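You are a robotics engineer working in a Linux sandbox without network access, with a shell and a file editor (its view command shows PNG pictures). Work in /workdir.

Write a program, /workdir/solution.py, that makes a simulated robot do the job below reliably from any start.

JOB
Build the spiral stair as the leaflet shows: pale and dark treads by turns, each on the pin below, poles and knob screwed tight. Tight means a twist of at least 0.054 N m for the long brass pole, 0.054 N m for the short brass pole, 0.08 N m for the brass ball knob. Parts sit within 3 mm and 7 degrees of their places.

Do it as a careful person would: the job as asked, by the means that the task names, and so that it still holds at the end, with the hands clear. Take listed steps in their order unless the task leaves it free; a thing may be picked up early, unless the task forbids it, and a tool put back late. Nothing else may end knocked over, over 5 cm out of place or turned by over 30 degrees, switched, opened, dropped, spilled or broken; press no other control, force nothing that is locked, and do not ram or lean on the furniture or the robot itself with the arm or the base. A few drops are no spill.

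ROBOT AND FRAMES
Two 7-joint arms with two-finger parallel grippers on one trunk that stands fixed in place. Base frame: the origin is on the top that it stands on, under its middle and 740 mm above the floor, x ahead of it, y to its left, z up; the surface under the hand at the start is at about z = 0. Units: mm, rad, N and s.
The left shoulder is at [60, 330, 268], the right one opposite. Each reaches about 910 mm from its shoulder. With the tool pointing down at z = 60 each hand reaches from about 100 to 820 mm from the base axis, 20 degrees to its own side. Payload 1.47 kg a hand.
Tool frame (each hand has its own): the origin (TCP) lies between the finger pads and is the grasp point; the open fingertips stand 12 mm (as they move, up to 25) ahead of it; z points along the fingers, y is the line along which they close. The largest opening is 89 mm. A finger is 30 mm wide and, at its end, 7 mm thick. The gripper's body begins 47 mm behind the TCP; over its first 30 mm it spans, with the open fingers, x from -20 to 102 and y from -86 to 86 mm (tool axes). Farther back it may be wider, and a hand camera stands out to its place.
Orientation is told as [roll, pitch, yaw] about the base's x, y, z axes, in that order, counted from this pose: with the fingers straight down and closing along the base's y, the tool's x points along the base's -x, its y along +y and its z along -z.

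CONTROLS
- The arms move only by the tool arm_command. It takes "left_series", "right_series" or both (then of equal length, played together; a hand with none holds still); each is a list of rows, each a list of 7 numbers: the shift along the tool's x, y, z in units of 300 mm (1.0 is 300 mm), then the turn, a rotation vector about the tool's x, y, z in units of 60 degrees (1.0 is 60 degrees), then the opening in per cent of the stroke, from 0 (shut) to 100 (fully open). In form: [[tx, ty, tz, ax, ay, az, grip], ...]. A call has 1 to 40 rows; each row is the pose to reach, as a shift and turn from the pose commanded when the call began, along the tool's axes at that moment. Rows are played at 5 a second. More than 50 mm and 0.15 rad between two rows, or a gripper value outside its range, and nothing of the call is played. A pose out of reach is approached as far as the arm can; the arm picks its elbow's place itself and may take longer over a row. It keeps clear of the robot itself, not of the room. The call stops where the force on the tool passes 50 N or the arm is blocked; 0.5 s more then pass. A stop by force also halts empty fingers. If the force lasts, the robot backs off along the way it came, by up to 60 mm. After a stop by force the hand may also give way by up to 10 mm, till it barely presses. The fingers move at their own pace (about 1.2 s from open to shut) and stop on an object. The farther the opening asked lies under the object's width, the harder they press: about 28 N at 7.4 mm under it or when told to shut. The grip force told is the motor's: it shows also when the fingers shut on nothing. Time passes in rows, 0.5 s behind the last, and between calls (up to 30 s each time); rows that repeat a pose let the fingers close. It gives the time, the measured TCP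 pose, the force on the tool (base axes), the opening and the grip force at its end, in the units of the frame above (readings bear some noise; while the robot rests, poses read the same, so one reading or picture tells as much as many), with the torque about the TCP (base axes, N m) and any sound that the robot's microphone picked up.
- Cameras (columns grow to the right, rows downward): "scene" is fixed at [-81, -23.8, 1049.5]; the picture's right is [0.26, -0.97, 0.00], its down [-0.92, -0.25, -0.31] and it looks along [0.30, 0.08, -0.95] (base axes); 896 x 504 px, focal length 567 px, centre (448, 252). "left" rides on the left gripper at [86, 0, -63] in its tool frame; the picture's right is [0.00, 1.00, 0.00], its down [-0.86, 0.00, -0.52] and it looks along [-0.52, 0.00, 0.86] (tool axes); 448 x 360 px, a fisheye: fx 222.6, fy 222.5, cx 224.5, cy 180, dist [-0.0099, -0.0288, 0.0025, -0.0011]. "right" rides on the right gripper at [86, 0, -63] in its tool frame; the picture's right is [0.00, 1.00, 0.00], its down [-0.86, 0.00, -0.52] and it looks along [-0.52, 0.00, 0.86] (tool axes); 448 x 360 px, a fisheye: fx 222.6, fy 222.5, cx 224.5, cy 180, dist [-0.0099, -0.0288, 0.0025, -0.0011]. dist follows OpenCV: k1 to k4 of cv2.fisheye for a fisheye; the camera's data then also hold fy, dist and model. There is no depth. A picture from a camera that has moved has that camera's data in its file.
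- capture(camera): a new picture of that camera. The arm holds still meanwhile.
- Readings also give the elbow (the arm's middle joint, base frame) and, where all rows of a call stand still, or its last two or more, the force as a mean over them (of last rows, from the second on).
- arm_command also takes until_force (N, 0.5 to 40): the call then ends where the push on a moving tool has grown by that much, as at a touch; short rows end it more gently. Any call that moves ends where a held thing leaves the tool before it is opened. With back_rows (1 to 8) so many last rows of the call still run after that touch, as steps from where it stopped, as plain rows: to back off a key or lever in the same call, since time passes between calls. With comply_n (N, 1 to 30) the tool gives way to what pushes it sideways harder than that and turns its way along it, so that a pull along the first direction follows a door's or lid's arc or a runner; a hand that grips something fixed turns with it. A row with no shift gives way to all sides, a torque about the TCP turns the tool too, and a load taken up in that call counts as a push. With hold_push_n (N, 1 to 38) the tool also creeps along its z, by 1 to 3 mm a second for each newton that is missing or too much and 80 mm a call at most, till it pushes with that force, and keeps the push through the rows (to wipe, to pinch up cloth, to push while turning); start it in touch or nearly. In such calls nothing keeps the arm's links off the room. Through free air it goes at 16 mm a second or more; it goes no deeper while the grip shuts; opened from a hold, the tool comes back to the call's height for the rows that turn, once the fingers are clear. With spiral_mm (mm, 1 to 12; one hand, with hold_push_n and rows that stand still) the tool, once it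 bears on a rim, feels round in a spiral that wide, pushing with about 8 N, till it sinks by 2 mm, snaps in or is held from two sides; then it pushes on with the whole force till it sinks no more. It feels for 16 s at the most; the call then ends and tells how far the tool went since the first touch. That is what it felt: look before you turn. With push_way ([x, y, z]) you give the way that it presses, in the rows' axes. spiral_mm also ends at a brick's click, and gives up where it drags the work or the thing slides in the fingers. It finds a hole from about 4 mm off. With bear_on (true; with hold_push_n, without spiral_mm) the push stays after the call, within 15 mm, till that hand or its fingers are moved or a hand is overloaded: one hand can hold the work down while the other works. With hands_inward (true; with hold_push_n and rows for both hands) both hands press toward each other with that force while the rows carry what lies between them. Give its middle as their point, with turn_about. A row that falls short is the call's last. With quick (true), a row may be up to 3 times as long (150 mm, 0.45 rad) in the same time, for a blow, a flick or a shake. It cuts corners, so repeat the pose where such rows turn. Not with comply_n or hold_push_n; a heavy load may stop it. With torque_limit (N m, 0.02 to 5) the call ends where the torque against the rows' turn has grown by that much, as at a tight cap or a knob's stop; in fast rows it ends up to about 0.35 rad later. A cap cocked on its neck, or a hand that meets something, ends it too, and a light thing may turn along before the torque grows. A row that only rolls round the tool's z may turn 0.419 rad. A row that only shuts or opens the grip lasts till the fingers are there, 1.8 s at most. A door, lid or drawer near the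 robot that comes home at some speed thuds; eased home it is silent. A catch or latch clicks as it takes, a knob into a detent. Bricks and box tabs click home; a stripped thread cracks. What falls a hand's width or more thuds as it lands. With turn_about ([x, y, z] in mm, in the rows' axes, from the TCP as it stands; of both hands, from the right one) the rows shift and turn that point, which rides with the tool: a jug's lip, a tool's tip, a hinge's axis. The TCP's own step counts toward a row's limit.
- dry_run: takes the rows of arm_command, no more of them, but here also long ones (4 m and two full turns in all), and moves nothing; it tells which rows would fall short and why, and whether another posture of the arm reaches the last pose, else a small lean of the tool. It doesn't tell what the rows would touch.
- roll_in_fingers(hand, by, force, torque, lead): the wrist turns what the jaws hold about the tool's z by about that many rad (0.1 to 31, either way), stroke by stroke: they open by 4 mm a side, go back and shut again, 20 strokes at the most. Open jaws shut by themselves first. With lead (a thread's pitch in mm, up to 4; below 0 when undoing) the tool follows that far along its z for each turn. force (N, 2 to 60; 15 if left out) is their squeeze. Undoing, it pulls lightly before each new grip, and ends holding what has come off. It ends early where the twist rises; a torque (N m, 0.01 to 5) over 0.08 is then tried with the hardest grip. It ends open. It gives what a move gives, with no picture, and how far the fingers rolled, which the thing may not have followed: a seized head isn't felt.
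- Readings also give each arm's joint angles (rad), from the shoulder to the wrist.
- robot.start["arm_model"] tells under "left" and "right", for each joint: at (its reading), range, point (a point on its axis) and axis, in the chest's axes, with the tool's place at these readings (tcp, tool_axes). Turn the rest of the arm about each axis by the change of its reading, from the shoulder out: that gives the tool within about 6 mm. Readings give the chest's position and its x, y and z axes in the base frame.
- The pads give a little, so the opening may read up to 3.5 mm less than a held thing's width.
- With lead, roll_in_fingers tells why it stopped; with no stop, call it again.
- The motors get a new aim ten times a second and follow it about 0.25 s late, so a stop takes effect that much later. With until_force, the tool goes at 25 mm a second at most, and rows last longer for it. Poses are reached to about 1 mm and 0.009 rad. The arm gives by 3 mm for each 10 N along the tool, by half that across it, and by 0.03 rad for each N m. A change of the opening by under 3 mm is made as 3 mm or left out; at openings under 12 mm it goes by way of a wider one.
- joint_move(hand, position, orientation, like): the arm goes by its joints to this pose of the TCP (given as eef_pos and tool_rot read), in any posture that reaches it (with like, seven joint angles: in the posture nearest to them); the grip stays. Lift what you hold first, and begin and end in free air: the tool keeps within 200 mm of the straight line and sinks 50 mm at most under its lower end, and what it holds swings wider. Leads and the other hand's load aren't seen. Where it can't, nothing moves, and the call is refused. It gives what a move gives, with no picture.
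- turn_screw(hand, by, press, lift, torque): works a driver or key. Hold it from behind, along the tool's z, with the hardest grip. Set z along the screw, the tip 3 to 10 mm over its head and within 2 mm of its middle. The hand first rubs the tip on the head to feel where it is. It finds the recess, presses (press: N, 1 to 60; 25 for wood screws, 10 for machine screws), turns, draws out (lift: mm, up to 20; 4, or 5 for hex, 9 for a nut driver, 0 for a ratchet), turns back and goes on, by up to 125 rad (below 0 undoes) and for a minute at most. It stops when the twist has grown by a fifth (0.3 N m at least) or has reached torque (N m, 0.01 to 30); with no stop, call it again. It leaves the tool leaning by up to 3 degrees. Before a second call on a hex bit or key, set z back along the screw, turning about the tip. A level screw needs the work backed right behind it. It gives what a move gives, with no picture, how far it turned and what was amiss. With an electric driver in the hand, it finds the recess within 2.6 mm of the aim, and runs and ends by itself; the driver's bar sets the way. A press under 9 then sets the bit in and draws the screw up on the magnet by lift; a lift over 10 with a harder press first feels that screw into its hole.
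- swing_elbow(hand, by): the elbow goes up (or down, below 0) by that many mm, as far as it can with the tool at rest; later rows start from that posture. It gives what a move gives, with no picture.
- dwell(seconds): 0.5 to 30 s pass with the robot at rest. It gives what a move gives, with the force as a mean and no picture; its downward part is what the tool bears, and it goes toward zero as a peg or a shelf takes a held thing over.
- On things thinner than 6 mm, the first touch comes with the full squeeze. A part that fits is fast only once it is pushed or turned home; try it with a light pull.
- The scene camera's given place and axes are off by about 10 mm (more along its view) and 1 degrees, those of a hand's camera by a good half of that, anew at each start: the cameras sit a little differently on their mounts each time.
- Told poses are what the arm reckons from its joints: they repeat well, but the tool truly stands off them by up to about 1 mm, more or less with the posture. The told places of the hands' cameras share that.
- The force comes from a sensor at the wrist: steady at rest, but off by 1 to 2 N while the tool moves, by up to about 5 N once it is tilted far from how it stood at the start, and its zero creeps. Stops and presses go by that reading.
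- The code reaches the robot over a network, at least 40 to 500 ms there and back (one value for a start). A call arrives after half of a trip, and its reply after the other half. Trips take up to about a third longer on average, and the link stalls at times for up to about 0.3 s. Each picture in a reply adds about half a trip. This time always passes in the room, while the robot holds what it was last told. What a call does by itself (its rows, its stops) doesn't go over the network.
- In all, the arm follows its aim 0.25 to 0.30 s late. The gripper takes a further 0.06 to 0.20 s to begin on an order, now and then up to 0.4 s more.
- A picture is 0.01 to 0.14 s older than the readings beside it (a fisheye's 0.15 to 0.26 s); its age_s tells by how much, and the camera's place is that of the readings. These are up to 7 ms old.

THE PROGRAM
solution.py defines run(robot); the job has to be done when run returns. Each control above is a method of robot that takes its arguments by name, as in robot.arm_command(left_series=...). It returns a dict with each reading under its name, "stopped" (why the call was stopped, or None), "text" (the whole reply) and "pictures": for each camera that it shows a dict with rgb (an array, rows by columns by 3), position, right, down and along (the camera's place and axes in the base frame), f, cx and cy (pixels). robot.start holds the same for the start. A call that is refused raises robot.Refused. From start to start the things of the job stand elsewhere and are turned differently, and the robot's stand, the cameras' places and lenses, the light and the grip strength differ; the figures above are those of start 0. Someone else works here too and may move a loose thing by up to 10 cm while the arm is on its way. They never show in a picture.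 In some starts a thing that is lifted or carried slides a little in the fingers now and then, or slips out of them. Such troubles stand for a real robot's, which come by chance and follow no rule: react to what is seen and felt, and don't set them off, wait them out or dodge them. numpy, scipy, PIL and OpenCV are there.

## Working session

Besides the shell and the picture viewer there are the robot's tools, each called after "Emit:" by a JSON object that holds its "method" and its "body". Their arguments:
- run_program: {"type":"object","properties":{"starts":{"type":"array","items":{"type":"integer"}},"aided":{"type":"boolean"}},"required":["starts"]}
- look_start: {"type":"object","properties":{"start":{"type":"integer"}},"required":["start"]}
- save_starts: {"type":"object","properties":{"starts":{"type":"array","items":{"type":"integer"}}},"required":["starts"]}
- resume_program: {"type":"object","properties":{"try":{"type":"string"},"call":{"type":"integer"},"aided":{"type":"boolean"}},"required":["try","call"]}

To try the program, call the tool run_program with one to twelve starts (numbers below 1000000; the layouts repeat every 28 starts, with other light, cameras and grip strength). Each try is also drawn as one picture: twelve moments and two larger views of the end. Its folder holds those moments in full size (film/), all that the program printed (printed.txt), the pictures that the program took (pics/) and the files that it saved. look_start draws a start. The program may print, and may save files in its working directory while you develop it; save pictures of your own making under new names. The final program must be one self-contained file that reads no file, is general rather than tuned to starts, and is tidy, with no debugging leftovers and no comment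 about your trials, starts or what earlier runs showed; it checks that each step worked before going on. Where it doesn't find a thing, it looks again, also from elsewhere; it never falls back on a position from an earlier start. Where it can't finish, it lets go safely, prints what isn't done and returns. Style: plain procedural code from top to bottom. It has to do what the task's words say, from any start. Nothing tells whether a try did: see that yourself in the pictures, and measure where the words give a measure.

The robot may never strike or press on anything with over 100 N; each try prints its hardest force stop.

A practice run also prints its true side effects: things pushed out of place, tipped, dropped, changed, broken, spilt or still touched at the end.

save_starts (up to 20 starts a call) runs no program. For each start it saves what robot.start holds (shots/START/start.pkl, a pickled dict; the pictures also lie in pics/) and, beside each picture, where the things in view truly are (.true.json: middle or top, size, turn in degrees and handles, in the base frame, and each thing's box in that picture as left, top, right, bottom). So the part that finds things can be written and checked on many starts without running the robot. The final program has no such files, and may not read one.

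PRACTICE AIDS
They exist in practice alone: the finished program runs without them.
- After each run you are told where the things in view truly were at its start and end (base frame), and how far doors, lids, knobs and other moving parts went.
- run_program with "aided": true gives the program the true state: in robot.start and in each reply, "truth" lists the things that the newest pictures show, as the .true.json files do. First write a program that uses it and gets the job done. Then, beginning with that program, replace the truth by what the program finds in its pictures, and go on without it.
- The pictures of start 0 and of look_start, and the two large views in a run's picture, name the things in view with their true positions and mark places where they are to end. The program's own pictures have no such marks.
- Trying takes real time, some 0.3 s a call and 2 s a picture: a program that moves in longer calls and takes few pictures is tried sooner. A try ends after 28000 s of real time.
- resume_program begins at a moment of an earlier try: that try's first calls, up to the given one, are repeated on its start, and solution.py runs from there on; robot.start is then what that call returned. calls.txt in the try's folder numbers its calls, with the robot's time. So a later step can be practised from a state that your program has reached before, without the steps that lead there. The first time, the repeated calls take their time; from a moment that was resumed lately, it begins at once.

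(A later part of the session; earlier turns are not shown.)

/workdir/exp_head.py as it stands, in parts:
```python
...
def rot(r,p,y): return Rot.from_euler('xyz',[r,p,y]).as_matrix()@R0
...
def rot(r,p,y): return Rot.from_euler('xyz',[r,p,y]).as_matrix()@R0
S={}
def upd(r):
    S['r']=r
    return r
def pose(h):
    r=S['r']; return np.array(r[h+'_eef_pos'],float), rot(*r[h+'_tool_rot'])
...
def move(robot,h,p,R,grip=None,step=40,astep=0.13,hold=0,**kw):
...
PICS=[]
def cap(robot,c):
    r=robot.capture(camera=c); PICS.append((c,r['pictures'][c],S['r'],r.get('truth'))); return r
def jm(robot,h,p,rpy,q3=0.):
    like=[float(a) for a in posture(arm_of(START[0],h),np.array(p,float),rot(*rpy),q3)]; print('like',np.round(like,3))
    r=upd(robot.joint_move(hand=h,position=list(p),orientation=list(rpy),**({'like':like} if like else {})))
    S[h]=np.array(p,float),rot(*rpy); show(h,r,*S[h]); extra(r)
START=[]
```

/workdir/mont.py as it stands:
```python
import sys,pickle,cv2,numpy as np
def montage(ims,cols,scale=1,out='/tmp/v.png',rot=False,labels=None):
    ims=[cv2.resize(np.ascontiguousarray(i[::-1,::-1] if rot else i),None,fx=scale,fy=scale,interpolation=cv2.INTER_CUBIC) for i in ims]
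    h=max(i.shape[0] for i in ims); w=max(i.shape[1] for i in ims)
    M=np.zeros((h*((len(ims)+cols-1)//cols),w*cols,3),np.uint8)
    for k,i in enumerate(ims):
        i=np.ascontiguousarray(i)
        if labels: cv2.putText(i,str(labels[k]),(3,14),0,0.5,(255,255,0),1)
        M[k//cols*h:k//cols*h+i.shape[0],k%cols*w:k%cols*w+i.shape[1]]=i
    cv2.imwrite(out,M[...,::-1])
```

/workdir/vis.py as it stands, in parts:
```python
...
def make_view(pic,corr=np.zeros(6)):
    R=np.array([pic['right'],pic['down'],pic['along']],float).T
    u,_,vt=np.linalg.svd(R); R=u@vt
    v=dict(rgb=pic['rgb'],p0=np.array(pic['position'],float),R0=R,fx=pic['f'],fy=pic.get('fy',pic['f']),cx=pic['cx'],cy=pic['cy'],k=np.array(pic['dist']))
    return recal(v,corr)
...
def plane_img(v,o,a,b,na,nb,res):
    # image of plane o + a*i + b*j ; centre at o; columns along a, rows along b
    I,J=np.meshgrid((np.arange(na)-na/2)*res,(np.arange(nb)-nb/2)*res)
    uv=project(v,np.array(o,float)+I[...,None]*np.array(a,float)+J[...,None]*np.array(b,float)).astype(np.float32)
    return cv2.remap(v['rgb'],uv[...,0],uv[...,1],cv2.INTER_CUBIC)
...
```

Emit:
{"method": "resume_program", "body": {"try": "runs/008_start6", "call": 32, "aided": true}}

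```text
start 6: the program ran to its end; ended at 163 s after 21 calls; force stops 0; side effects: ss tread2 is still touched; picture: runs/010_start6/film.png
truly, at the start (base frame, mm): pale maple tread middle [155.0, -214.0, 32.0], turned 84.0 degrees; dark walnut tread middle [256.0, 178.0, 42.0], turned -15.0 degrees; pale maple tread middle [361.0, -122.0, 42.0], turned -15.0 degrees; dark walnut tread middle [481.0, 283.0, 42.0], turned 174.0 degrees; pale maple tread middle [491.0, 70.0, 42.0], turned 93.0 degrees; dark walnut tread middle [174.0, -65.0, 38.0], turned 175.0 degrees; pale maple tread middle [256.0, 278.0, 42.0], turned -15.0 degrees; dark walnut tread middle [326.0, -229.0, 42.0], turned -59.0 degrees; pale maple tread middle [470.0, -62.0, 42.0], turned 42.0 degrees; dark walnut tread middle [361.0, 278.0, 42.0], turned -15.0 degrees; pale maple tread middle [362.0, 167.0, 42.0], turned -3.0 degrees; railed landing middle [440.0, -252.0, 45.0], turned -175.0 degrees; long brass pole middle [438.0, 365.0, 74.0], turned 90.0 degrees; short brass pole middle [382.0, 365.0, 58.0], turned 90.0 degrees; brass ball knob middle [274.0, 352.0, 21.0], turned -123.0 degrees; stair leaflet middle [639.0, 20.0, 133.0], turned -90.0 degrees
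truly, at the end (base frame, mm): pale maple tread middle [155.0, -214.0, 32.0], turned 84.0 degrees; dark walnut tread middle [256.0, 178.0, 42.0], turned -15.0 degrees; pale maple tread middle [298.0, 36.0, 188.0], turned 120.0 degrees; dark walnut tread middle [481.0, 283.0, 42.0], turned 174.0 degrees; pale maple tread middle [491.0, 70.0, 42.0], turned 93.0 degrees; dark walnut tread middle [173.0, -65.0, 38.0], turned 175.0 degrees; pale maple tread middle [256.0, 278.0, 42.0], turned -15.0 degrees; dark walnut tread middle [326.0, -229.0, 42.0], turned -59.0 degrees; pale maple tread middle [470.0, -62.0, 42.0], turned 42.0 degrees; dark walnut tread middle [361.0, 278.0, 42.0], turned -15.0 degrees; pale maple tread middle [362.0, 167.0, 42.0], turned -3.0 degrees; railed landing middle [440.0, -252.0, 45.0], turned -175.0 degrees; long brass pole middle [325.0, 20.0, 103.0], turned 99.0 degrees; short brass pole middle [382.0, 365.0, 58.0], turned 90.0 degrees; brass ball knob middle [276.0, 351.0, 21.0], turned -72.0 degrees; slate plinth middle [325.0, 20.0, 29.0], turned -90.0 degrees
left [324.   20.6 228.2] err [-0.2  0.4  0. ] [0. 0. 0.]  88.8 F [-0.1, 0.0, 0.0] [0.01, -0.02, -0.02]
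left [330 330 250] err [ 0.7  0.6 -0.7] [-0.002 -0.001  0.   ]  88.8 F [0.2, 0.0, 0.0] [0.0, 0.0, 0.0]
right [ 330 -200  200] err [-0.5  0.2 -0.3] [-0.003  0.003 -0.004]  88.8 F [0.8, -0.1, 0.1] [0.02, 0.11, 0.01]
right [ 316.5 -130.   139.4] err [-0.2 -0.4 -0.9] [-0.    -0.004 -0.002]  39.6 F [0.8, -0.2, 0.3] [0.03, 0.12, 0.02]
right [ 316.5 -130.    64.4] err [-0.  -0.3  0.2] [ 0.    -0.004  0.002]  39.6 F [0.4, 0.4, 0.1] [-0.04, 0.06, -0.01]
right [ 316.5 -130.    39.4] err [-0.2  0.4 -0. ] [ 0.002 -0.004  0.   ]  39.6 F [0.6, -0.2, 0.0] [0.04, 0.08, 0.03]
right [ 316.5 -130.    39.4] err [-0.4 -0.6  0.1] [ 0.002 -0.004  0.   ]  24.0 F [0.5, 0.1, 0.2] [-0.02, 0.07, -0.01]
right [ 316.5 -130.   239.4] err [-0.4 -0.1 -0.1] [ 0.002 -0.002  0.002]  24.0 F [1.0, 0.1, 0.1] [0.0, 0.15, 0.01]
right [334.5  10.5 229.4] err [0.6 0.2 0.1] [-0.002  0.     0.001]  24.0 F [0.7, 0.0, -0.1] [0.0, 0.07, 0.04]
right [334.5  10.5 199.4] err [-0.3 -0.3  0.1] [-0.002  0.    -0.001]  24.0 F [-0.1, 0.3, 0.5] [-0.07, -0.05, 0.03]
right [334.5  10.5 190.4] err [-0.6 -0.2 -0. ] [-0.002  0.    -0.001]  24.0 F [0.3, 0.3, 0.0] [-0.05, 0.03, 0.04]
right [334.5  10.5 179.4] err [-0.4  0.1  5.6] [-0.002  0.    -0.001] stopped in row 8 (right hand): the force 24.0 F [0.3, 0.4, 0.1] [0.0, 0.04, 0.02]
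[{'name': 'pale maple tread', 'centre': [298.0, 36.0, 188.0], 'size': [80.0, 55.0, 65.0], 'yaw': 120.0, 'tilt': 0, 'foot_top_z': [155.0, 220.0]}, {'name': 'long brass pole', 'centre': [325.0, 20.0, 103.0], 'size': [12.0, 12.0, 128.0], 'yaw': 99.0, 'tilt': 0, 'foot_top_z': [39.0, 167.0]}, {'name': 'slate plinth', 'centre': [325.0, 20.0, 29.0], 'size': [160.0, 160.0, 38.0], 'yaw': -90.0, 'tilt': 0, 'foot_top_z': [10.0, 48.0]}]
```

```bash
cd /workdir; python3 - <<'E'
from mont import *
P=pickle.load(open('runs/010_start6/pics.pkl','rb'))
ims=[p[1]['rgb'][20:340,100:350] for p in P]
montage([ims[i] for i in (1,3,5,7)],4,1.8,rot=True)
E
```

```text
(no output)
```

View /tmp/v.png

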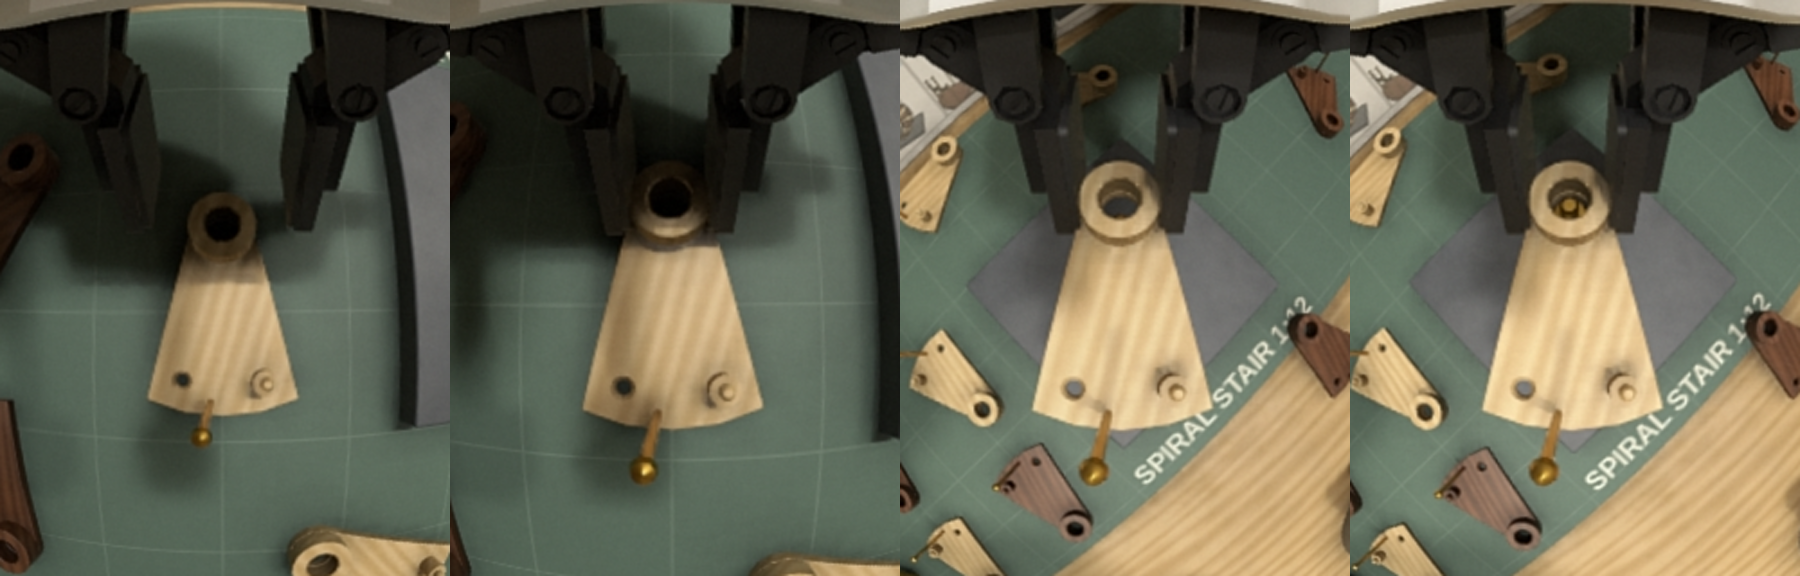

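```bash
cd /workdir; grep -n . runs/010_start6/calls.txt | tail -8; python3 - <<'E'
open('solution.py','w').write(open('exp_head.py').read()+'''
def run(robot):
    upd(robot.start)
    h='right'; al=np.radians(23); y=-np.pi/4
    def at(hub,yaw):
        R=rot(0,al,yaw); return np.array(hub)+[0,0,8.]-R@[4,0,25],R
    S[h]=at([325,20,161],y); S[h+'g']=0
    import builtins; pr=builtins.print
    def probe(x,yy,z):
        builtins.print=lambda *a:None
        r=move(robot,h,*at([325+x,20+yy,z],y),step=2,hold=3)
        builtins.print=pr
        p=pose(h)[0]-at([325,20,0],y)[0]
        print('cmd',x,yy,z,'at',np.round(p,1),'F',r['right_ft_force'],r['stopped'] or '')
        return r
    probe(0,0,161)
    for d in ((1,0),(-1,0),(0,1),(0,-1)):
        for s in (3,4,4.7): probe(d[0]*s,d[1]*s,161)
    probe(0,0,161)
    for z in (158,157,156,155,154,153,152,151):
        r=probe(0,0,z)
        if r['right_ft_force'][2]>7: break
    cap(robot,h)
    pickle.dump(PICS,open('pics.pkl','wb'))
''')
E
```

```text
46:46 157.6 s arm_command
47:47 158.9 s arm_command
48:48 159.0 s capture
49:49 160.4 s arm_command
50:50 160.5 s capture
51:51 162.8 s arm_command
52:52 163.0 s capture
53:53 163.2 s capture
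```

Emit:
{"method": "resume_program", "body": {"try": "runs/010_start6", "call": 49}}

```text
start 6: the program ran to its end; ended at 196 s after 23 calls; force stops 0; side effects: ss tread2 is still touched; picture: runs/011_start6/film.png
truly, at the start (base frame, mm): pale maple tread middle [155.0, -214.0, 32.0], turned 84.0 degrees; dark walnut tread middle [256.0, 178.0, 42.0], turned -15.0 degrees; pale maple tread middle [361.0, -122.0, 42.0], turned -15.0 degrees; dark walnut tread middle [481.0, 283.0, 42.0], turned 174.0 degrees; pale maple tread middle [491.0, 70.0, 42.0], turned 93.0 degrees; dark walnut tread middle [174.0, -65.0, 38.0], turned 175.0 degrees; pale maple tread middle [256.0, 278.0, 42.0], turned -15.0 degrees; dark walnut tread middle [326.0, -229.0, 42.0], turned -59.0 degrees; pale maple tread middle [470.0, -62.0, 42.0], turned 42.0 degrees; dark walnut tread middle [361.0, 278.0, 42.0], turned -15.0 degrees; pale maple tread middle [362.0, 167.0, 42.0], turned -3.0 degrees; railed landing middle [440.0, -252.0, 45.0], turned -175.0 degrees; long brass pole middle [438.0, 365.0, 74.0], turned 90.0 degrees; short brass pole middle [382.0, 365.0, 58.0], turned 90.0 degrees; brass ball knob middle [274.0, 352.0, 21.0], turned -123.0 degrees; stair leaflet middle [639.0, 20.0, 133.0], turned -90.0 degrees
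truly, at the end (base frame, mm): pale maple tread middle [155.0, -214.0, 32.0], turned 84.0 degrees; dark walnut tread middle [256.0, 178.0, 42.0], turned -15.0 degrees; pale maple tread middle [298.0, 36.0, 183.0], turned 120.0 degrees; dark walnut tread middle [481.0, 283.0, 42.0], turned 174.0 degrees; pale maple tread middle [491.0, 70.0, 42.0], turned 93.0 degrees; dark walnut tread middle [173.0, -65.0, 38.0], turned 175.0 degrees; pale maple tread middle [256.0, 278.0, 42.0], turned -15.0 degrees; dark walnut tread middle [326.0, -229.0, 42.0], turned -59.0 degrees; pale maple tread middle [471.0, -62.0, 42.0], turned 42.0 degrees; dark walnut tread middle [361.0, 278.0, 42.0], turned -15.0 degrees; pale maple tread middle [362.0, 167.0, 42.0], turned -3.0 degrees; railed landing middle [440.0, -252.0, 45.0], turned -175.0 degrees; long brass pole middle [325.0, 20.0, 103.0], turned 99.0 degrees; short brass pole middle [382.0, 365.0, 58.0], turned 90.0 degrees; brass ball knob middle [276.0, 351.0, 21.0], turned -72.0 degrees; slate plinth middle [325.0, 20.0, 29.0], turned -90.0 degrees
cmd 0 0 161 at [-2.000e-01 -1.000e-01  1.612e+02] F [0.4, 0.3, -0.1] 
cmd 3 0 161 at [ 2.800e+00 -1.000e-01  1.609e+02] F [0.1, 0.7, -0.1] 
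cmd 4 0 161 at [  3.3   0.3 160.7] F [-1.5, 0.9, -0.1] 
cmd 4.7 0.0 161 at [3.600e+00 1.000e-01 1.609e+02] F [-2.5, 1.8, 0.1] 
cmd -3 0 161 at [ -2.8   0.2 160.7] F [0.5, 0.4, 0.2] 
cmd -4 0 161 at [-3.800e+00 -1.000e-01  1.605e+02] F [0.4, 0.3, 0.5] 
cmd -4.7 0.0 161 at [ -4.5  -0.5 161.8] F [1.7, 0.1, 0.5] 
cmd 0 3 161 at [ -0.4   3.  160.6] F [0.4, 0.1, 0.2] 
cmd 0 4 161 at [ -0.4   4.2 160.8] F [0.3, 0.5, 0.5] 
cmd 0.0 4.7 161 at [ -0.4   4.2 160.8] F [0.4, 0.5, 0.6] 
cmd 0 -3 161 at [ -0.   -2.6 161.1] F [0.2, -0.2, 0.2] 
cmd 0 -4 161 at [  0.2  -3.5 161.1] F [-0.1, 2.0, 0.7] 
cmd 0.0 -4.7 161 at [ 1.000e-01 -3.600e+00  1.611e+02] F [-0.2, 3.6, 0.1] 
cmd 0 0 161 at [  0.2   0.  161.6] F [0.5, 0.5, 0.4] 
cmd 0 0 158 at [ 3.000e-01 -1.000e-01  1.583e+02] F [0.3, 0.6, 0.5] 
cmd 0 0 157 at [  0.2  -0.3 157.1] F [0.1, 0.1, 0.5] 
cmd 0 0 156 at [ 2.000e-01 -1.000e-01  1.566e+02] F [-0.1, 0.6, 2.1] 
cmd 0 0 155 at [  0.2   0.  156.4] F [-0.4, 0.3, 3.1] 
cmd 0 0 154 at [-1.000e-01  3.000e-01  1.541e+02] F [-0.8, 0.7, 0.0] 
cmd 0 0 153 at [ -0.2   0.3 153. ] F [-0.4, 0.4, 0.4] 
cmd 0 0 152 at [1.000e-01 3.000e-01 1.519e+02] F [-0.1, 0.6, 0.3] 
cmd 0 0 151 at [ -0.2   0.2 151.3] F [-0.4, 1.3, 0.7]
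```

```bash
cd /workdir; python3 - <<'E'
open('solution.py','w').write(open('exp_head.py').read()+'''
def run(robot):
    upd(robot.start)
    h='right'; al=np.radians(23); y=-np.pi/4
    def at(hub,yaw):
        R=rot(0,al,yaw); return np.array(hub)+[0,0,8.]-R@[4,0,25],R
    S[h]=at([325,20,161],y); S[h+'g']=0
    c=[324.4,20.6]
    move(robot,h,*at(c+[159],y),step=1,hold=2)
    for z,st in ((150,1),(130,4),(100,4),(70,4),(48,4),(44,1),(37,1)):
        r=move(robot,h,*at(c+[z],y),step=st,until_force=6); cap(robot,h)
        if r['stopped']: break
    print([x for x in cap(robot,h)['truth'] if abs(x['centre'][1]-20)<50 and x['centre'][0]<400])
    move(robot,'left',[300,230,120],rot(0,-0.7,-1.9),100) if S.update(left=pose('left')) is None else 0
    cap(robot,'left')
    p,R=S[h]; move(robot,h,p,R,45,hold=2); cap(robot,h)
    move(robot,h,p+[0,0,140],R); 
    print([x for x in cap(robot,h)['truth'] if abs(x['centre'][1]-20)<50 and x['centre'][0]<400])
    pickle.dump(PICS,open('pics.pkl','wb'))
''')
E
```

```text
(no output)
```

Emit:
{"method": "resume_program", "body": {"try": "runs/010_start6", "call": 49, "aided": true}}

```text
start 6: the program ran to its end; ended at 186 s after 22 calls; force stops 0; side effects: none; picture: runs/012_start6/film.png
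truly, at the start (base frame, mm): pale maple tread middle [155.0, -214.0, 32.0], turned 84.0 degrees; dark walnut tread middle [256.0, 178.0, 42.0], turned -15.0 degrees; pale maple tread middle [361.0, -122.0, 42.0], turned -15.0 degrees; dark walnut tread middle [481.0, 283.0, 42.0], turned 174.0 degrees; pale maple tread middle [491.0, 70.0, 42.0], turned 93.0 degrees; dark walnut tread middle [174.0, -65.0, 38.0], turned 175.0 degrees; pale maple tread middle [256.0, 278.0, 42.0], turned -15.0 degrees; dark walnut tread middle [326.0, -229.0, 42.0], turned -59.0 degrees; pale maple tread middle [470.0, -62.0, 42.0], turned 42.0 degrees; dark walnut tread middle [361.0, 278.0, 42.0], turned -15.0 degrees; pale maple tread middle [362.0, 167.0, 42.0], turned -3.0 degrees; railed landing middle [440.0, -252.0, 45.0], turned -175.0 degrees; long brass pole middle [438.0, 365.0, 74.0], turned 90.0 degrees; short brass pole middle [382.0, 365.0, 58.0], turned 90.0 degrees; brass ball knob middle [274.0, 352.0, 21.0], turned -123.0 degrees; stair leaflet middle [639.0, 20.0, 133.0], turned -90.0 degrees
truly, at the end (base frame, mm): pale maple tread middle [155.0, -214.0, 32.0], turned 84.0 degrees; dark walnut tread middle [256.0, 178.0, 42.0], turned -15.0 degrees; pale maple tread middle [297.0, 36.0, 71.0], turned 121.0 degrees; dark walnut tread middle [481.0, 283.0, 42.0], turned 174.0 degrees; pale maple tread middle [491.0, 70.0, 42.0], turned 93.0 degrees; dark walnut tread middle [173.0, -65.0, 38.0], turned 175.0 degrees; pale maple tread middle [256.0, 278.0, 42.0], turned -15.0 degrees; dark walnut tread middle [326.0, -229.0, 42.0], turned -59.0 degrees; pale maple tread middle [470.0, -62.0, 42.0], turned 42.0 degrees; dark walnut tread middle [361.0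, 278.0, 42.0], turned -15.0 degrees; pale maple tread middle [362.0, 167.0, 42.0], turned -3.0 degrees; railed landing middle [440.0, -252.0, 45.0], turned -175.0 degrees; long brass pole middle [325.0, 20.0, 103.0], turned 99.0 degrees; short brass pole middle [382.0, 365.0, 58.0], turned 90.0 degrees; brass ball knob middle [276.0, 351.0, 21.0], turned -72.0 degrees; slate plinth middle [325.0, 20.0, 29.0], turned -90.0 degrees
right [333.9  11.1 188.4] err [ 0.2 -0.1  0.1] [-0.002  0.    -0.001]  24.0 F [0.3, 0.1, 0.3] [-0.04, 0.01, 0.03]
right [333.9  11.1 179.4] err [ 0.1  0.6 -0.3] [-0.002  0.    -0.001]  24.0 F [0.6, 0.3, 0.3] [-0.06, 0.05, 0.05]
right [333.9  11.1 159.4] err [0.2 0.3 0.4] [-0.002  0.001 -0.001]  24.0 F [-0.2, 0.5, 0.7] [-0.1, -0.07, 0.03]
right [333.9  11.1 129.4] err [-0.1 -0.1 -0.1] [-0.002  0.001 -0.001]  24.0 F [0.2, 0.0, 0.4] [-0.03, -0.01, 0.02]
right [333.9  11.1  99.4] err [ 0.2  0.  -0. ] [-0.002  0.001 -0.001]  24.0 F [0.6, 0.1, 0.3] [-0.04, 0.04, 0.04]
right [333.9  11.1  77.4] err [ 0.2 -0.2  0.1] [-0.002  0.001 -0.001]  24.0 F [0.2, 0.4, 0.8] [-0.09, -0.03, 0.04]
right [333.9  11.1  73.4] err [-0.1 -0.3  0.7] [-0.002  0.001 -0.001]  24.0 F [-0.1, 0.0, 0.5] [-0.03, -0.07, 0.01]
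right [333.9  11.1  66.4] err [0.5 0.3 2.2] [-0.002  0.001 -0.001] stopped in row 7 (right hand): the force 24.0 F [0.4, 0.2, 1.1] [-0.06, 0.03, 0.05]
[{'name': 'pale maple tread', 'centre': [298.0, 37.0, 71.0], 'size': [80.0, 55.0, 65.0], 'yaw': 120.0, 'tilt': 0, 'foot_top_z': [39.0, 104.0]}, {'name': 'long brass pole', 'centre': [325.0, 20.0, 103.0], 'size': [12.0, 12.0, 128.0], 'yaw': 99.0, 'tilt': 0, 'foot_top_z': [39.0, 167.0]}, {'name': 'slate plinth', 'centre': [325.0, 20.0, 29.0], 'size': [160.0, 160.0, 38.0], 'yaw': -90.0, 'tilt': 0, 'foot_top_z': [10.0, 48.0]}]
left [300 230 120] err [0.5 0.4 0.2] [-0.002  0.002 -0.   ]  88.8 F [0.7, 0.9, 1.0] [-0.01, 0.09, -0.06]
right [334.4  11.4  68.6] err [0. 0. 0.] [0. 0. 0.]  39.6 F [0.3, 0.4, 0.6] [-0.08, 0.0, 0.04]
right [334.4  11.4 208.6] err [-0.7 -0.6 -0.4] [ 0.001 -0.002 -0.001]  39.6 F [0.2, 0.1, 0.3] [-0.03, 0.0, 0.02]
[{'name': 'pale maple tread', 'centre': [297.0, 36.0, 71.0], 'size': [80.0, 55.0, 65.0], 'yaw': 121.0, 'tilt': 3, 'foot_top_z': [37.0, 105.0]}, {'name': 'long brass pole', 'centre': [325.0, 20.0, 103.0], 'size': [12.0, 12.0, 128.0], 'yaw': 99.0, 'tilt': 0, 'foot_top_z': [39.0, 167.0]}, {'name': 'slate plinth', 'centre': [325.0, 20.0, 29.0], 'size': [160.0, 160.0, 38.0], 'yaw': -90.0, 'tilt': 0, 'foot_top_z': [10.0, 48.0]}]
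```

```bash
cd /workdir; tail -3 runs/012_start6/calls.txt
python3 - <<'E'
open('solution.py','w').write(open('exp_head.py').read()+'''
def run(robot):
    upd(robot.start)
    h='left'
    S[h]=pose(h); S[h+'g']=100
    move(robot,h,[300,200,110],rot(0,-0.7,-1.9)); cap(robot,h)
    move(robot,h,[250,170,110],rot(0,-0.7,-2.6)); cap(robot,h)
    move(robot,h,[280,50,110],rot(0,-0.6,-2.6)); 
    print([x for x in cap(robot,h)['truth'] if abs(x['centre'][1]-20)<50 and x['centre'][0]<400])
    pickle.dump(PICS,open('pics.pkl','wb'))
''')
E
```

```text
69 183.8 s capture
70 185.3 s arm_command
71 185.5 s capture
```

Emit:
{"method": "resume_program", "body": {"try": "runs/012_start6", "call": 71, "aided": true}}

```text
start 6: the program ran to its end; ended at 190 s after 6 calls; force stops 0; side effects: ss pole is still touched; picture: runs/013_start6/film.png
truly, at the start (base frame, mm): pale maple tread middle [155.0, -214.0, 32.0], turned 84.0 degrees; dark walnut tread middle [256.0, 178.0, 42.0], turned -15.0 degrees; pale maple tread middle [361.0, -122.0, 42.0], turned -15.0 degrees; dark walnut tread middle [481.0, 283.0, 42.0], turned 174.0 degrees; pale maple tread middle [491.0, 70.0, 42.0], turned 93.0 degrees; dark walnut tread middle [174.0, -65.0, 38.0], turned 175.0 degrees; pale maple tread middle [256.0, 278.0, 42.0], turned -15.0 degrees; dark walnut tread middle [326.0, -229.0, 42.0], turned -59.0 degrees; pale maple tread middle [470.0, -62.0, 42.0], turned 42.0 degrees; dark walnut tread middle [361.0, 278.0, 42.0], turned -15.0 degrees; pale maple tread middle [362.0, 167.0, 42.0], turned -3.0 degrees; railed landing middle [440.0, -252.0, 45.0], turned -175.0 degrees; long brass pole middle [438.0, 365.0, 74.0], turned 90.0 degrees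; short brass pole middle [382.0, 365.0, 58.0], turned 90.0 degrees; brass ball knob middle [274.0, 352.0, 21.0], turned -123.0 degrees; stair leaflet middle [639.0, 20.0, 133.0], turned -90.0 degrees
truly, at the end (base frame, mm): pale maple tread middle [155.0, -214.0, 32.0], turned 84.0 degrees; dark walnut tread middle [256.0, 178.0, 42.0], turned -15.0 degrees; pale maple tread middle [298.0, 14.0, 71.0], turned 118.0 degrees; pale maple tread middle [491.0, 70.0, 42.0], turned 93.0 degrees; dark walnut tread middle [173.0, -65.0, 38.0], turned 175.0 degrees; pale maple tread middle [256.0, 278.0, 42.0], turned -15.0 degrees; dark walnut tread middle [326.0, -229.0, 42.0], turned -59.0 degrees; pale maple tread middle [470.0, -62.0, 42.0], turned 42.0 degrees; dark walnut tread middle [361.0, 278.0, 42.0], turned -15.0 degrees; pale maple tread middle [362.0, 167.0, 42.0], turned -3.0 degrees; railed landing middle [440.0, -252.0, 45.0], turned -175.0 degrees; long brass pole middle [326.0, -2.0, 103.0], turned 97.0 degrees; short brass pole middle [382.0, 365.0, 58.0], turned 90.0 degrees; brass ball knob middle [276.0, 351.0, 21.0], turned -72.0 degrees; slate plinth middle [326.0, -2.0, 29.0], turned -92.0 degrees; stair job board middle [360.0, 20.0, 16.0], turned -90.0 degrees
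left [300 200 110] err [ 0.1  0.  -0.7] [0.006 0.002 0.001]  88.8 F [0.6, 1.0, 0.5] [-0.06, 0.09, -0.07]
left [250 170 110] err [ 0.  -0.7  0.3] [ 0.002 -0.003 -0.004]  88.8 F [1.2, 0.6, -0.4] [-0.09, 0.17, -0.02]
left [280  50 110] err [-1.1  3.4 -2.5] [-0.012 -0.002  0.021]  88.4 F [-3.0, 13.5, -0.8] [-0.91, -0.24, 0.66]
[{'name': 'pale maple tread', 'centre': [298.0, 15.0, 71.0], 'size': [80.0, 55.0, 65.0], 'yaw': 118.0, 'tilt': 3, 'foot_top_z': [37.0, 105.0]}, {'name': 'long brass pole', 'centre': [326.0, -2.0, 103.0], 'size': [12.0, 12.0, 128.0], 'yaw': 97.0, 'tilt': 0, 'foot_top_z': [39.0, 167.0]}, {'name': 'slate plinth', 'centre': [326.0, -1.0, 29.0], 'size': [160.0, 160.0, 38.0], 'yaw': -92.0, 'tilt': 0, 'foot_top_z': [10.0, 48.0]}]
```

```bash
cd /workdir; python3 - <<'E'
from mont import *; from vis import *
P=pickle.load(open('runs/012_start6/pics.pkl','rb')); Q=pickle.load(open('runs/013_start6/pics.pkl','rb'))
ims=[]
g=lambda im:(255*(im/255.)**0.7).astype(np.uint8)
for p,c,s in (([p for p in P if p[0]=='left'][0],[330,20,110],0.33),(Q[0],[305,45,50],0.2),(Q[1],[305,45,50],0.2)):
    v=make_view(p[1]); d=np.array(c)-v['p']; d/=np.linalg.norm(d); a=np.cross(d,[0,0,1]); a/=np.linalg.norm(a); b=np.cross(d,a)
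    ims.append(g(plane_img(v,c,a,b,560,560,s)))
montage(ims,3)
E
```

```text
(no output)
```

View /tmp/v.png

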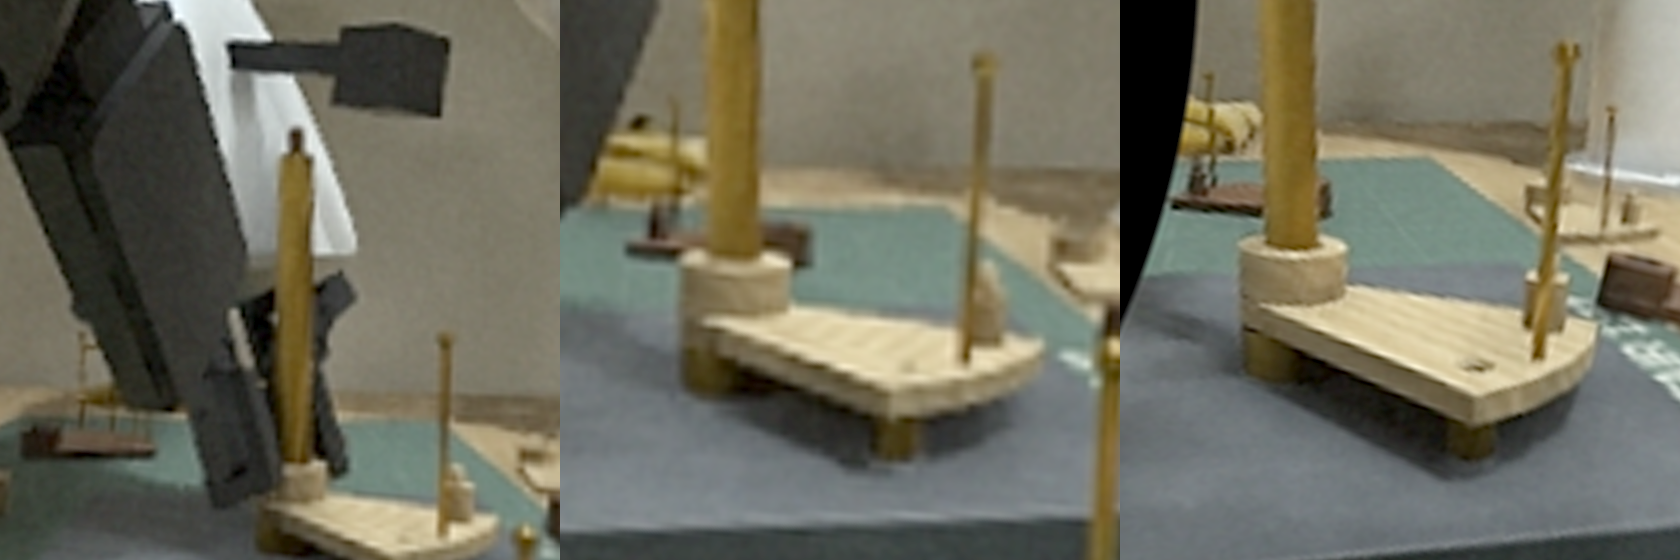

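```bash
cd /workdir
python3 - <<'E'
open('solution.py','w').write(open('exp_head.py').read()+'''
def run(robot):
    upd(robot.start); START.append(robot.start)
    for h in ('left','right'): S[h]=pose(h); S[h+'g']=100
    h='right'
    move(robot,h,[440,-100,280],rot(0,-0.9,0)); cap(robot,h)
    move(robot,h,[440,-100,420],rot(0,-0.9,0)); cap(robot,h)
    move(robot,h,[440,-250,350],rot(0,-0.9,-0.5)); cap(robot,h)
    move(robot,h,[440,-250,200],rot(0,0,-0.5)); cap(robot,h)
    for p,r in (([470,-250,130],(0,0,0)),([440,-290,130],(0,0.3,-1.57)),([420,-260,130],(0,-0.4,-1.57)),([400,-260,130],(0,0,-3.0))):
        move(robot,h,p,rot(*r)); cap(robot,h)
    h='left'
    move(robot,h,[410,400,300],rot(0,0,0))
    jm(robot,h,[410,380,250],[0,0,0.9])
    for p,r in (([410,365,190],(0,0,1.57)),([410,320,170],(0,-0.7,1.57)),([370,365,190],(0,-0.3,0.6)),([280,350,190],(0,0,1.57)),([280,360,90],(0,0,1.57)),([275,350,80],(0,-0.3,2.5))):
        move(robot,h,p,rot(*r)); cap(robot,h)
    pickle.dump(PICS,open('pics.pkl','wb'))
''')
E
```

```text
(no output)
```

Emit:
{"method": "run_program", "body": {"starts": [6], "aided": true}}

```text
start 6: the program ran to its end; ended at 40 s after 30 calls; force stops 0; side effects: none; picture: runs/014_start6/film.png
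truly, at the start (base frame, mm): pale maple tread middle [155.0, -214.0, 32.0], turned 84.0 degrees; dark walnut tread middle [256.0, 178.0, 42.0], turned -15.0 degrees; pale maple tread middle [361.0, -122.0, 42.0], turned -15.0 degrees; dark walnut tread middle [481.0, 283.0, 42.0], turned 174.0 degrees; pale maple tread middle [491.0, 70.0, 42.0], turned 93.0 degrees; dark walnut tread middle [174.0, -65.0, 38.0], turned 175.0 degrees; pale maple tread middle [256.0, 278.0, 42.0], turned -15.0 degrees; dark walnut tread middle [326.0, -229.0, 42.0], turned -59.0 degrees; pale maple tread middle [470.0, -62.0, 42.0], turned 42.0 degrees; dark walnut tread middle [361.0, 278.0, 42.0], turned -15.0 degrees; pale maple tread middle [362.0, 167.0, 42.0], turned -3.0 degrees; railed landing middle [440.0, -252.0, 45.0], turned -175.0 degrees; long brass pole middle [438.0, 365.0, 74.0], turned 90.0 degrees; short brass pole middle [382.0, 365.0, 58.0], turned 90.0 degrees; brass ball knob middle [274.0, 352.0, 21.0], turned -123.0 degrees; stair leaflet middle [639.0, 20.0, 133.0], turned -90.0 degrees
truly, at the end (base frame, mm): pale maple tread middle [155.0, -214.0, 32.0], turned 84.0 degrees; dark walnut tread middle [256.0, 178.0, 42.0], turned -15.0 degrees; pale maple tread middle [361.0, -122.0, 42.0], turned -15.0 degrees; dark walnut tread middle [481.0, 283.0, 42.0], turned 174.0 degrees; pale maple tread middle [491.0, 70.0, 42.0], turned 93.0 degrees; dark walnut tread middle [174.0, -65.0, 38.0], turned 175.0 degrees; pale maple tread middle [256.0, 278.0, 42.0], turned -15.0 degrees; dark walnut tread middle [326.0, -229.0, 42.0], turned -59.0 degrees; pale maple tread middle [470.0, -62.0, 42.0], turned 42.0 degrees; dark walnut tread middle [361.0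, 278.0, 42.0], turned -15.0 degrees; pale maple tread middle [362.0, 167.0, 42.0], turned -3.0 degrees; railed landing middle [440.0, -252.0, 45.0], turned -175.0 degrees; long brass pole middle [438.0, 365.0, 74.0], turned 90.0 degrees; short brass pole middle [382.0, 365.0, 58.0], turned 90.0 degrees; brass ball knob middle [274.0, 352.0, 21.0], turned -123.0 degrees; teal t-shirt middle [303.0, 545.0, 34.0], its own corners (two of the hem, then the upper outer ends) [[372.0, 545.0, 2.0], [316.0, 545.0, 1.0], [275.0, 639.0, 1.0], [362.0, 463.0, 5.0]], the middle of its top edge [212.0, 550.0, 2.0], 21% lying open
right [ 440 -100  280] err [0.2 0.  0.6] [-0.002  0.003  0.002]  88.8 F [0.4, 0.5, 0.5] [-0.05, 0.1, -0.06]
right [ 440 -100  420] err [ 0.2 -0.9  0.1] [-0.001  0.004  0.   ]  88.8 F [0.1, 0.5, 0.2] [-0.04, 0.02, -0.05]
right [ 440 -250  350] err [ 0.3 -0.5 -0.1] [-0.    -0.003  0.001]  88.8 F [0.6, 0.2, 0.0] [-0.02, 0.06, -0.04]
right [ 440 -250  200] err [ 0.3 -0.4  0.4] [0.004 0.    0.002]  88.8 F [-0.1, 0.4, 0.6] [-0.06, -0.01, 0.01]
right [ 470 -250  130] err [ 0.2 -0.9 -0.2] [-0.002  0.002 -0.002]  88.8 F [-0.2, 0.4, -0.3] [-0.07, -0.04, 0.01]
right [ 440 -290  130] err [-0.1 -0.1  0.3] [ 0.002 -0.002  0.   ]  88.8 F [-0.3, 0.7, 0.1] [-0.1, -0.02, 0.0]
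right [ 420 -260  130] err [0.5 0.2 0.1] [ 0.002 -0.002 -0.001]  88.8 F [0.5, 0.3, 0.0] [-0.04, 0.06, -0.02]
right [ 400 -260  130] err [ 0.4 -0.1  0.3] [-0.002 -0.    -0.004]  88.8 F [0.4, 0.2, 0.2] [-0.02, 0.06, 0.01]
left [410 400 300] err [ 0.2  0.1 -0.6] [0. 0. 0.]  88.8 F [0.1, -0.2, 0.0] [0.04, 0.0, 0.0]
like [-0.142 -0.409  0.     2.376  0.     1.174 -2.384]
left [410. 380. 250.] err [-0.4 -0.2 -0.1] [-0.002  0.004  0.004]  88.8 F [0.0, -0.3, 0.0] [0.05, -0.01, 0.0]
  TEXT []
left [410 365 190] err [0.2 0.4 0. ] [-0.002  0.     0.001]  88.8 F [0.1, 0.1, 0.0] [-0.01, 0.01, 0.0]
left [410 320 170] err [ 0.1 -0.3 -0.3] [-0.002 -0.004  0.003]  88.8 F [0.6, -1.2, -0.4] [0.19, 0.02, 0.06]
left [370 365 190] err [ 0.  -0.5 -0.8] [ 0.002 -0.006 -0.006]  88.8 F [0.0, -0.6, 0.2] [0.09, 0.0, 0.01]
left [280 350 190] err [ 0.  -0.5 -0.3] [0.002 0.002 0.003]  88.8 F [-0.1, -0.2, 0.0] [0.03, -0.02, -0.01]
left [280 360  90] err [-0.1  0.1  0.2] [0.    0.005 0.001]  88.8 F [0.1, -1.0, 0.1] [0.14, 0.01, 0.0]
left [275 350  80] err [ 0.3 -0.6 -0.2] [ 0.003 -0.    -0.001]  88.8 F [0.2, -0.6, -0.6] [0.1, 0.03, -0.01]
```

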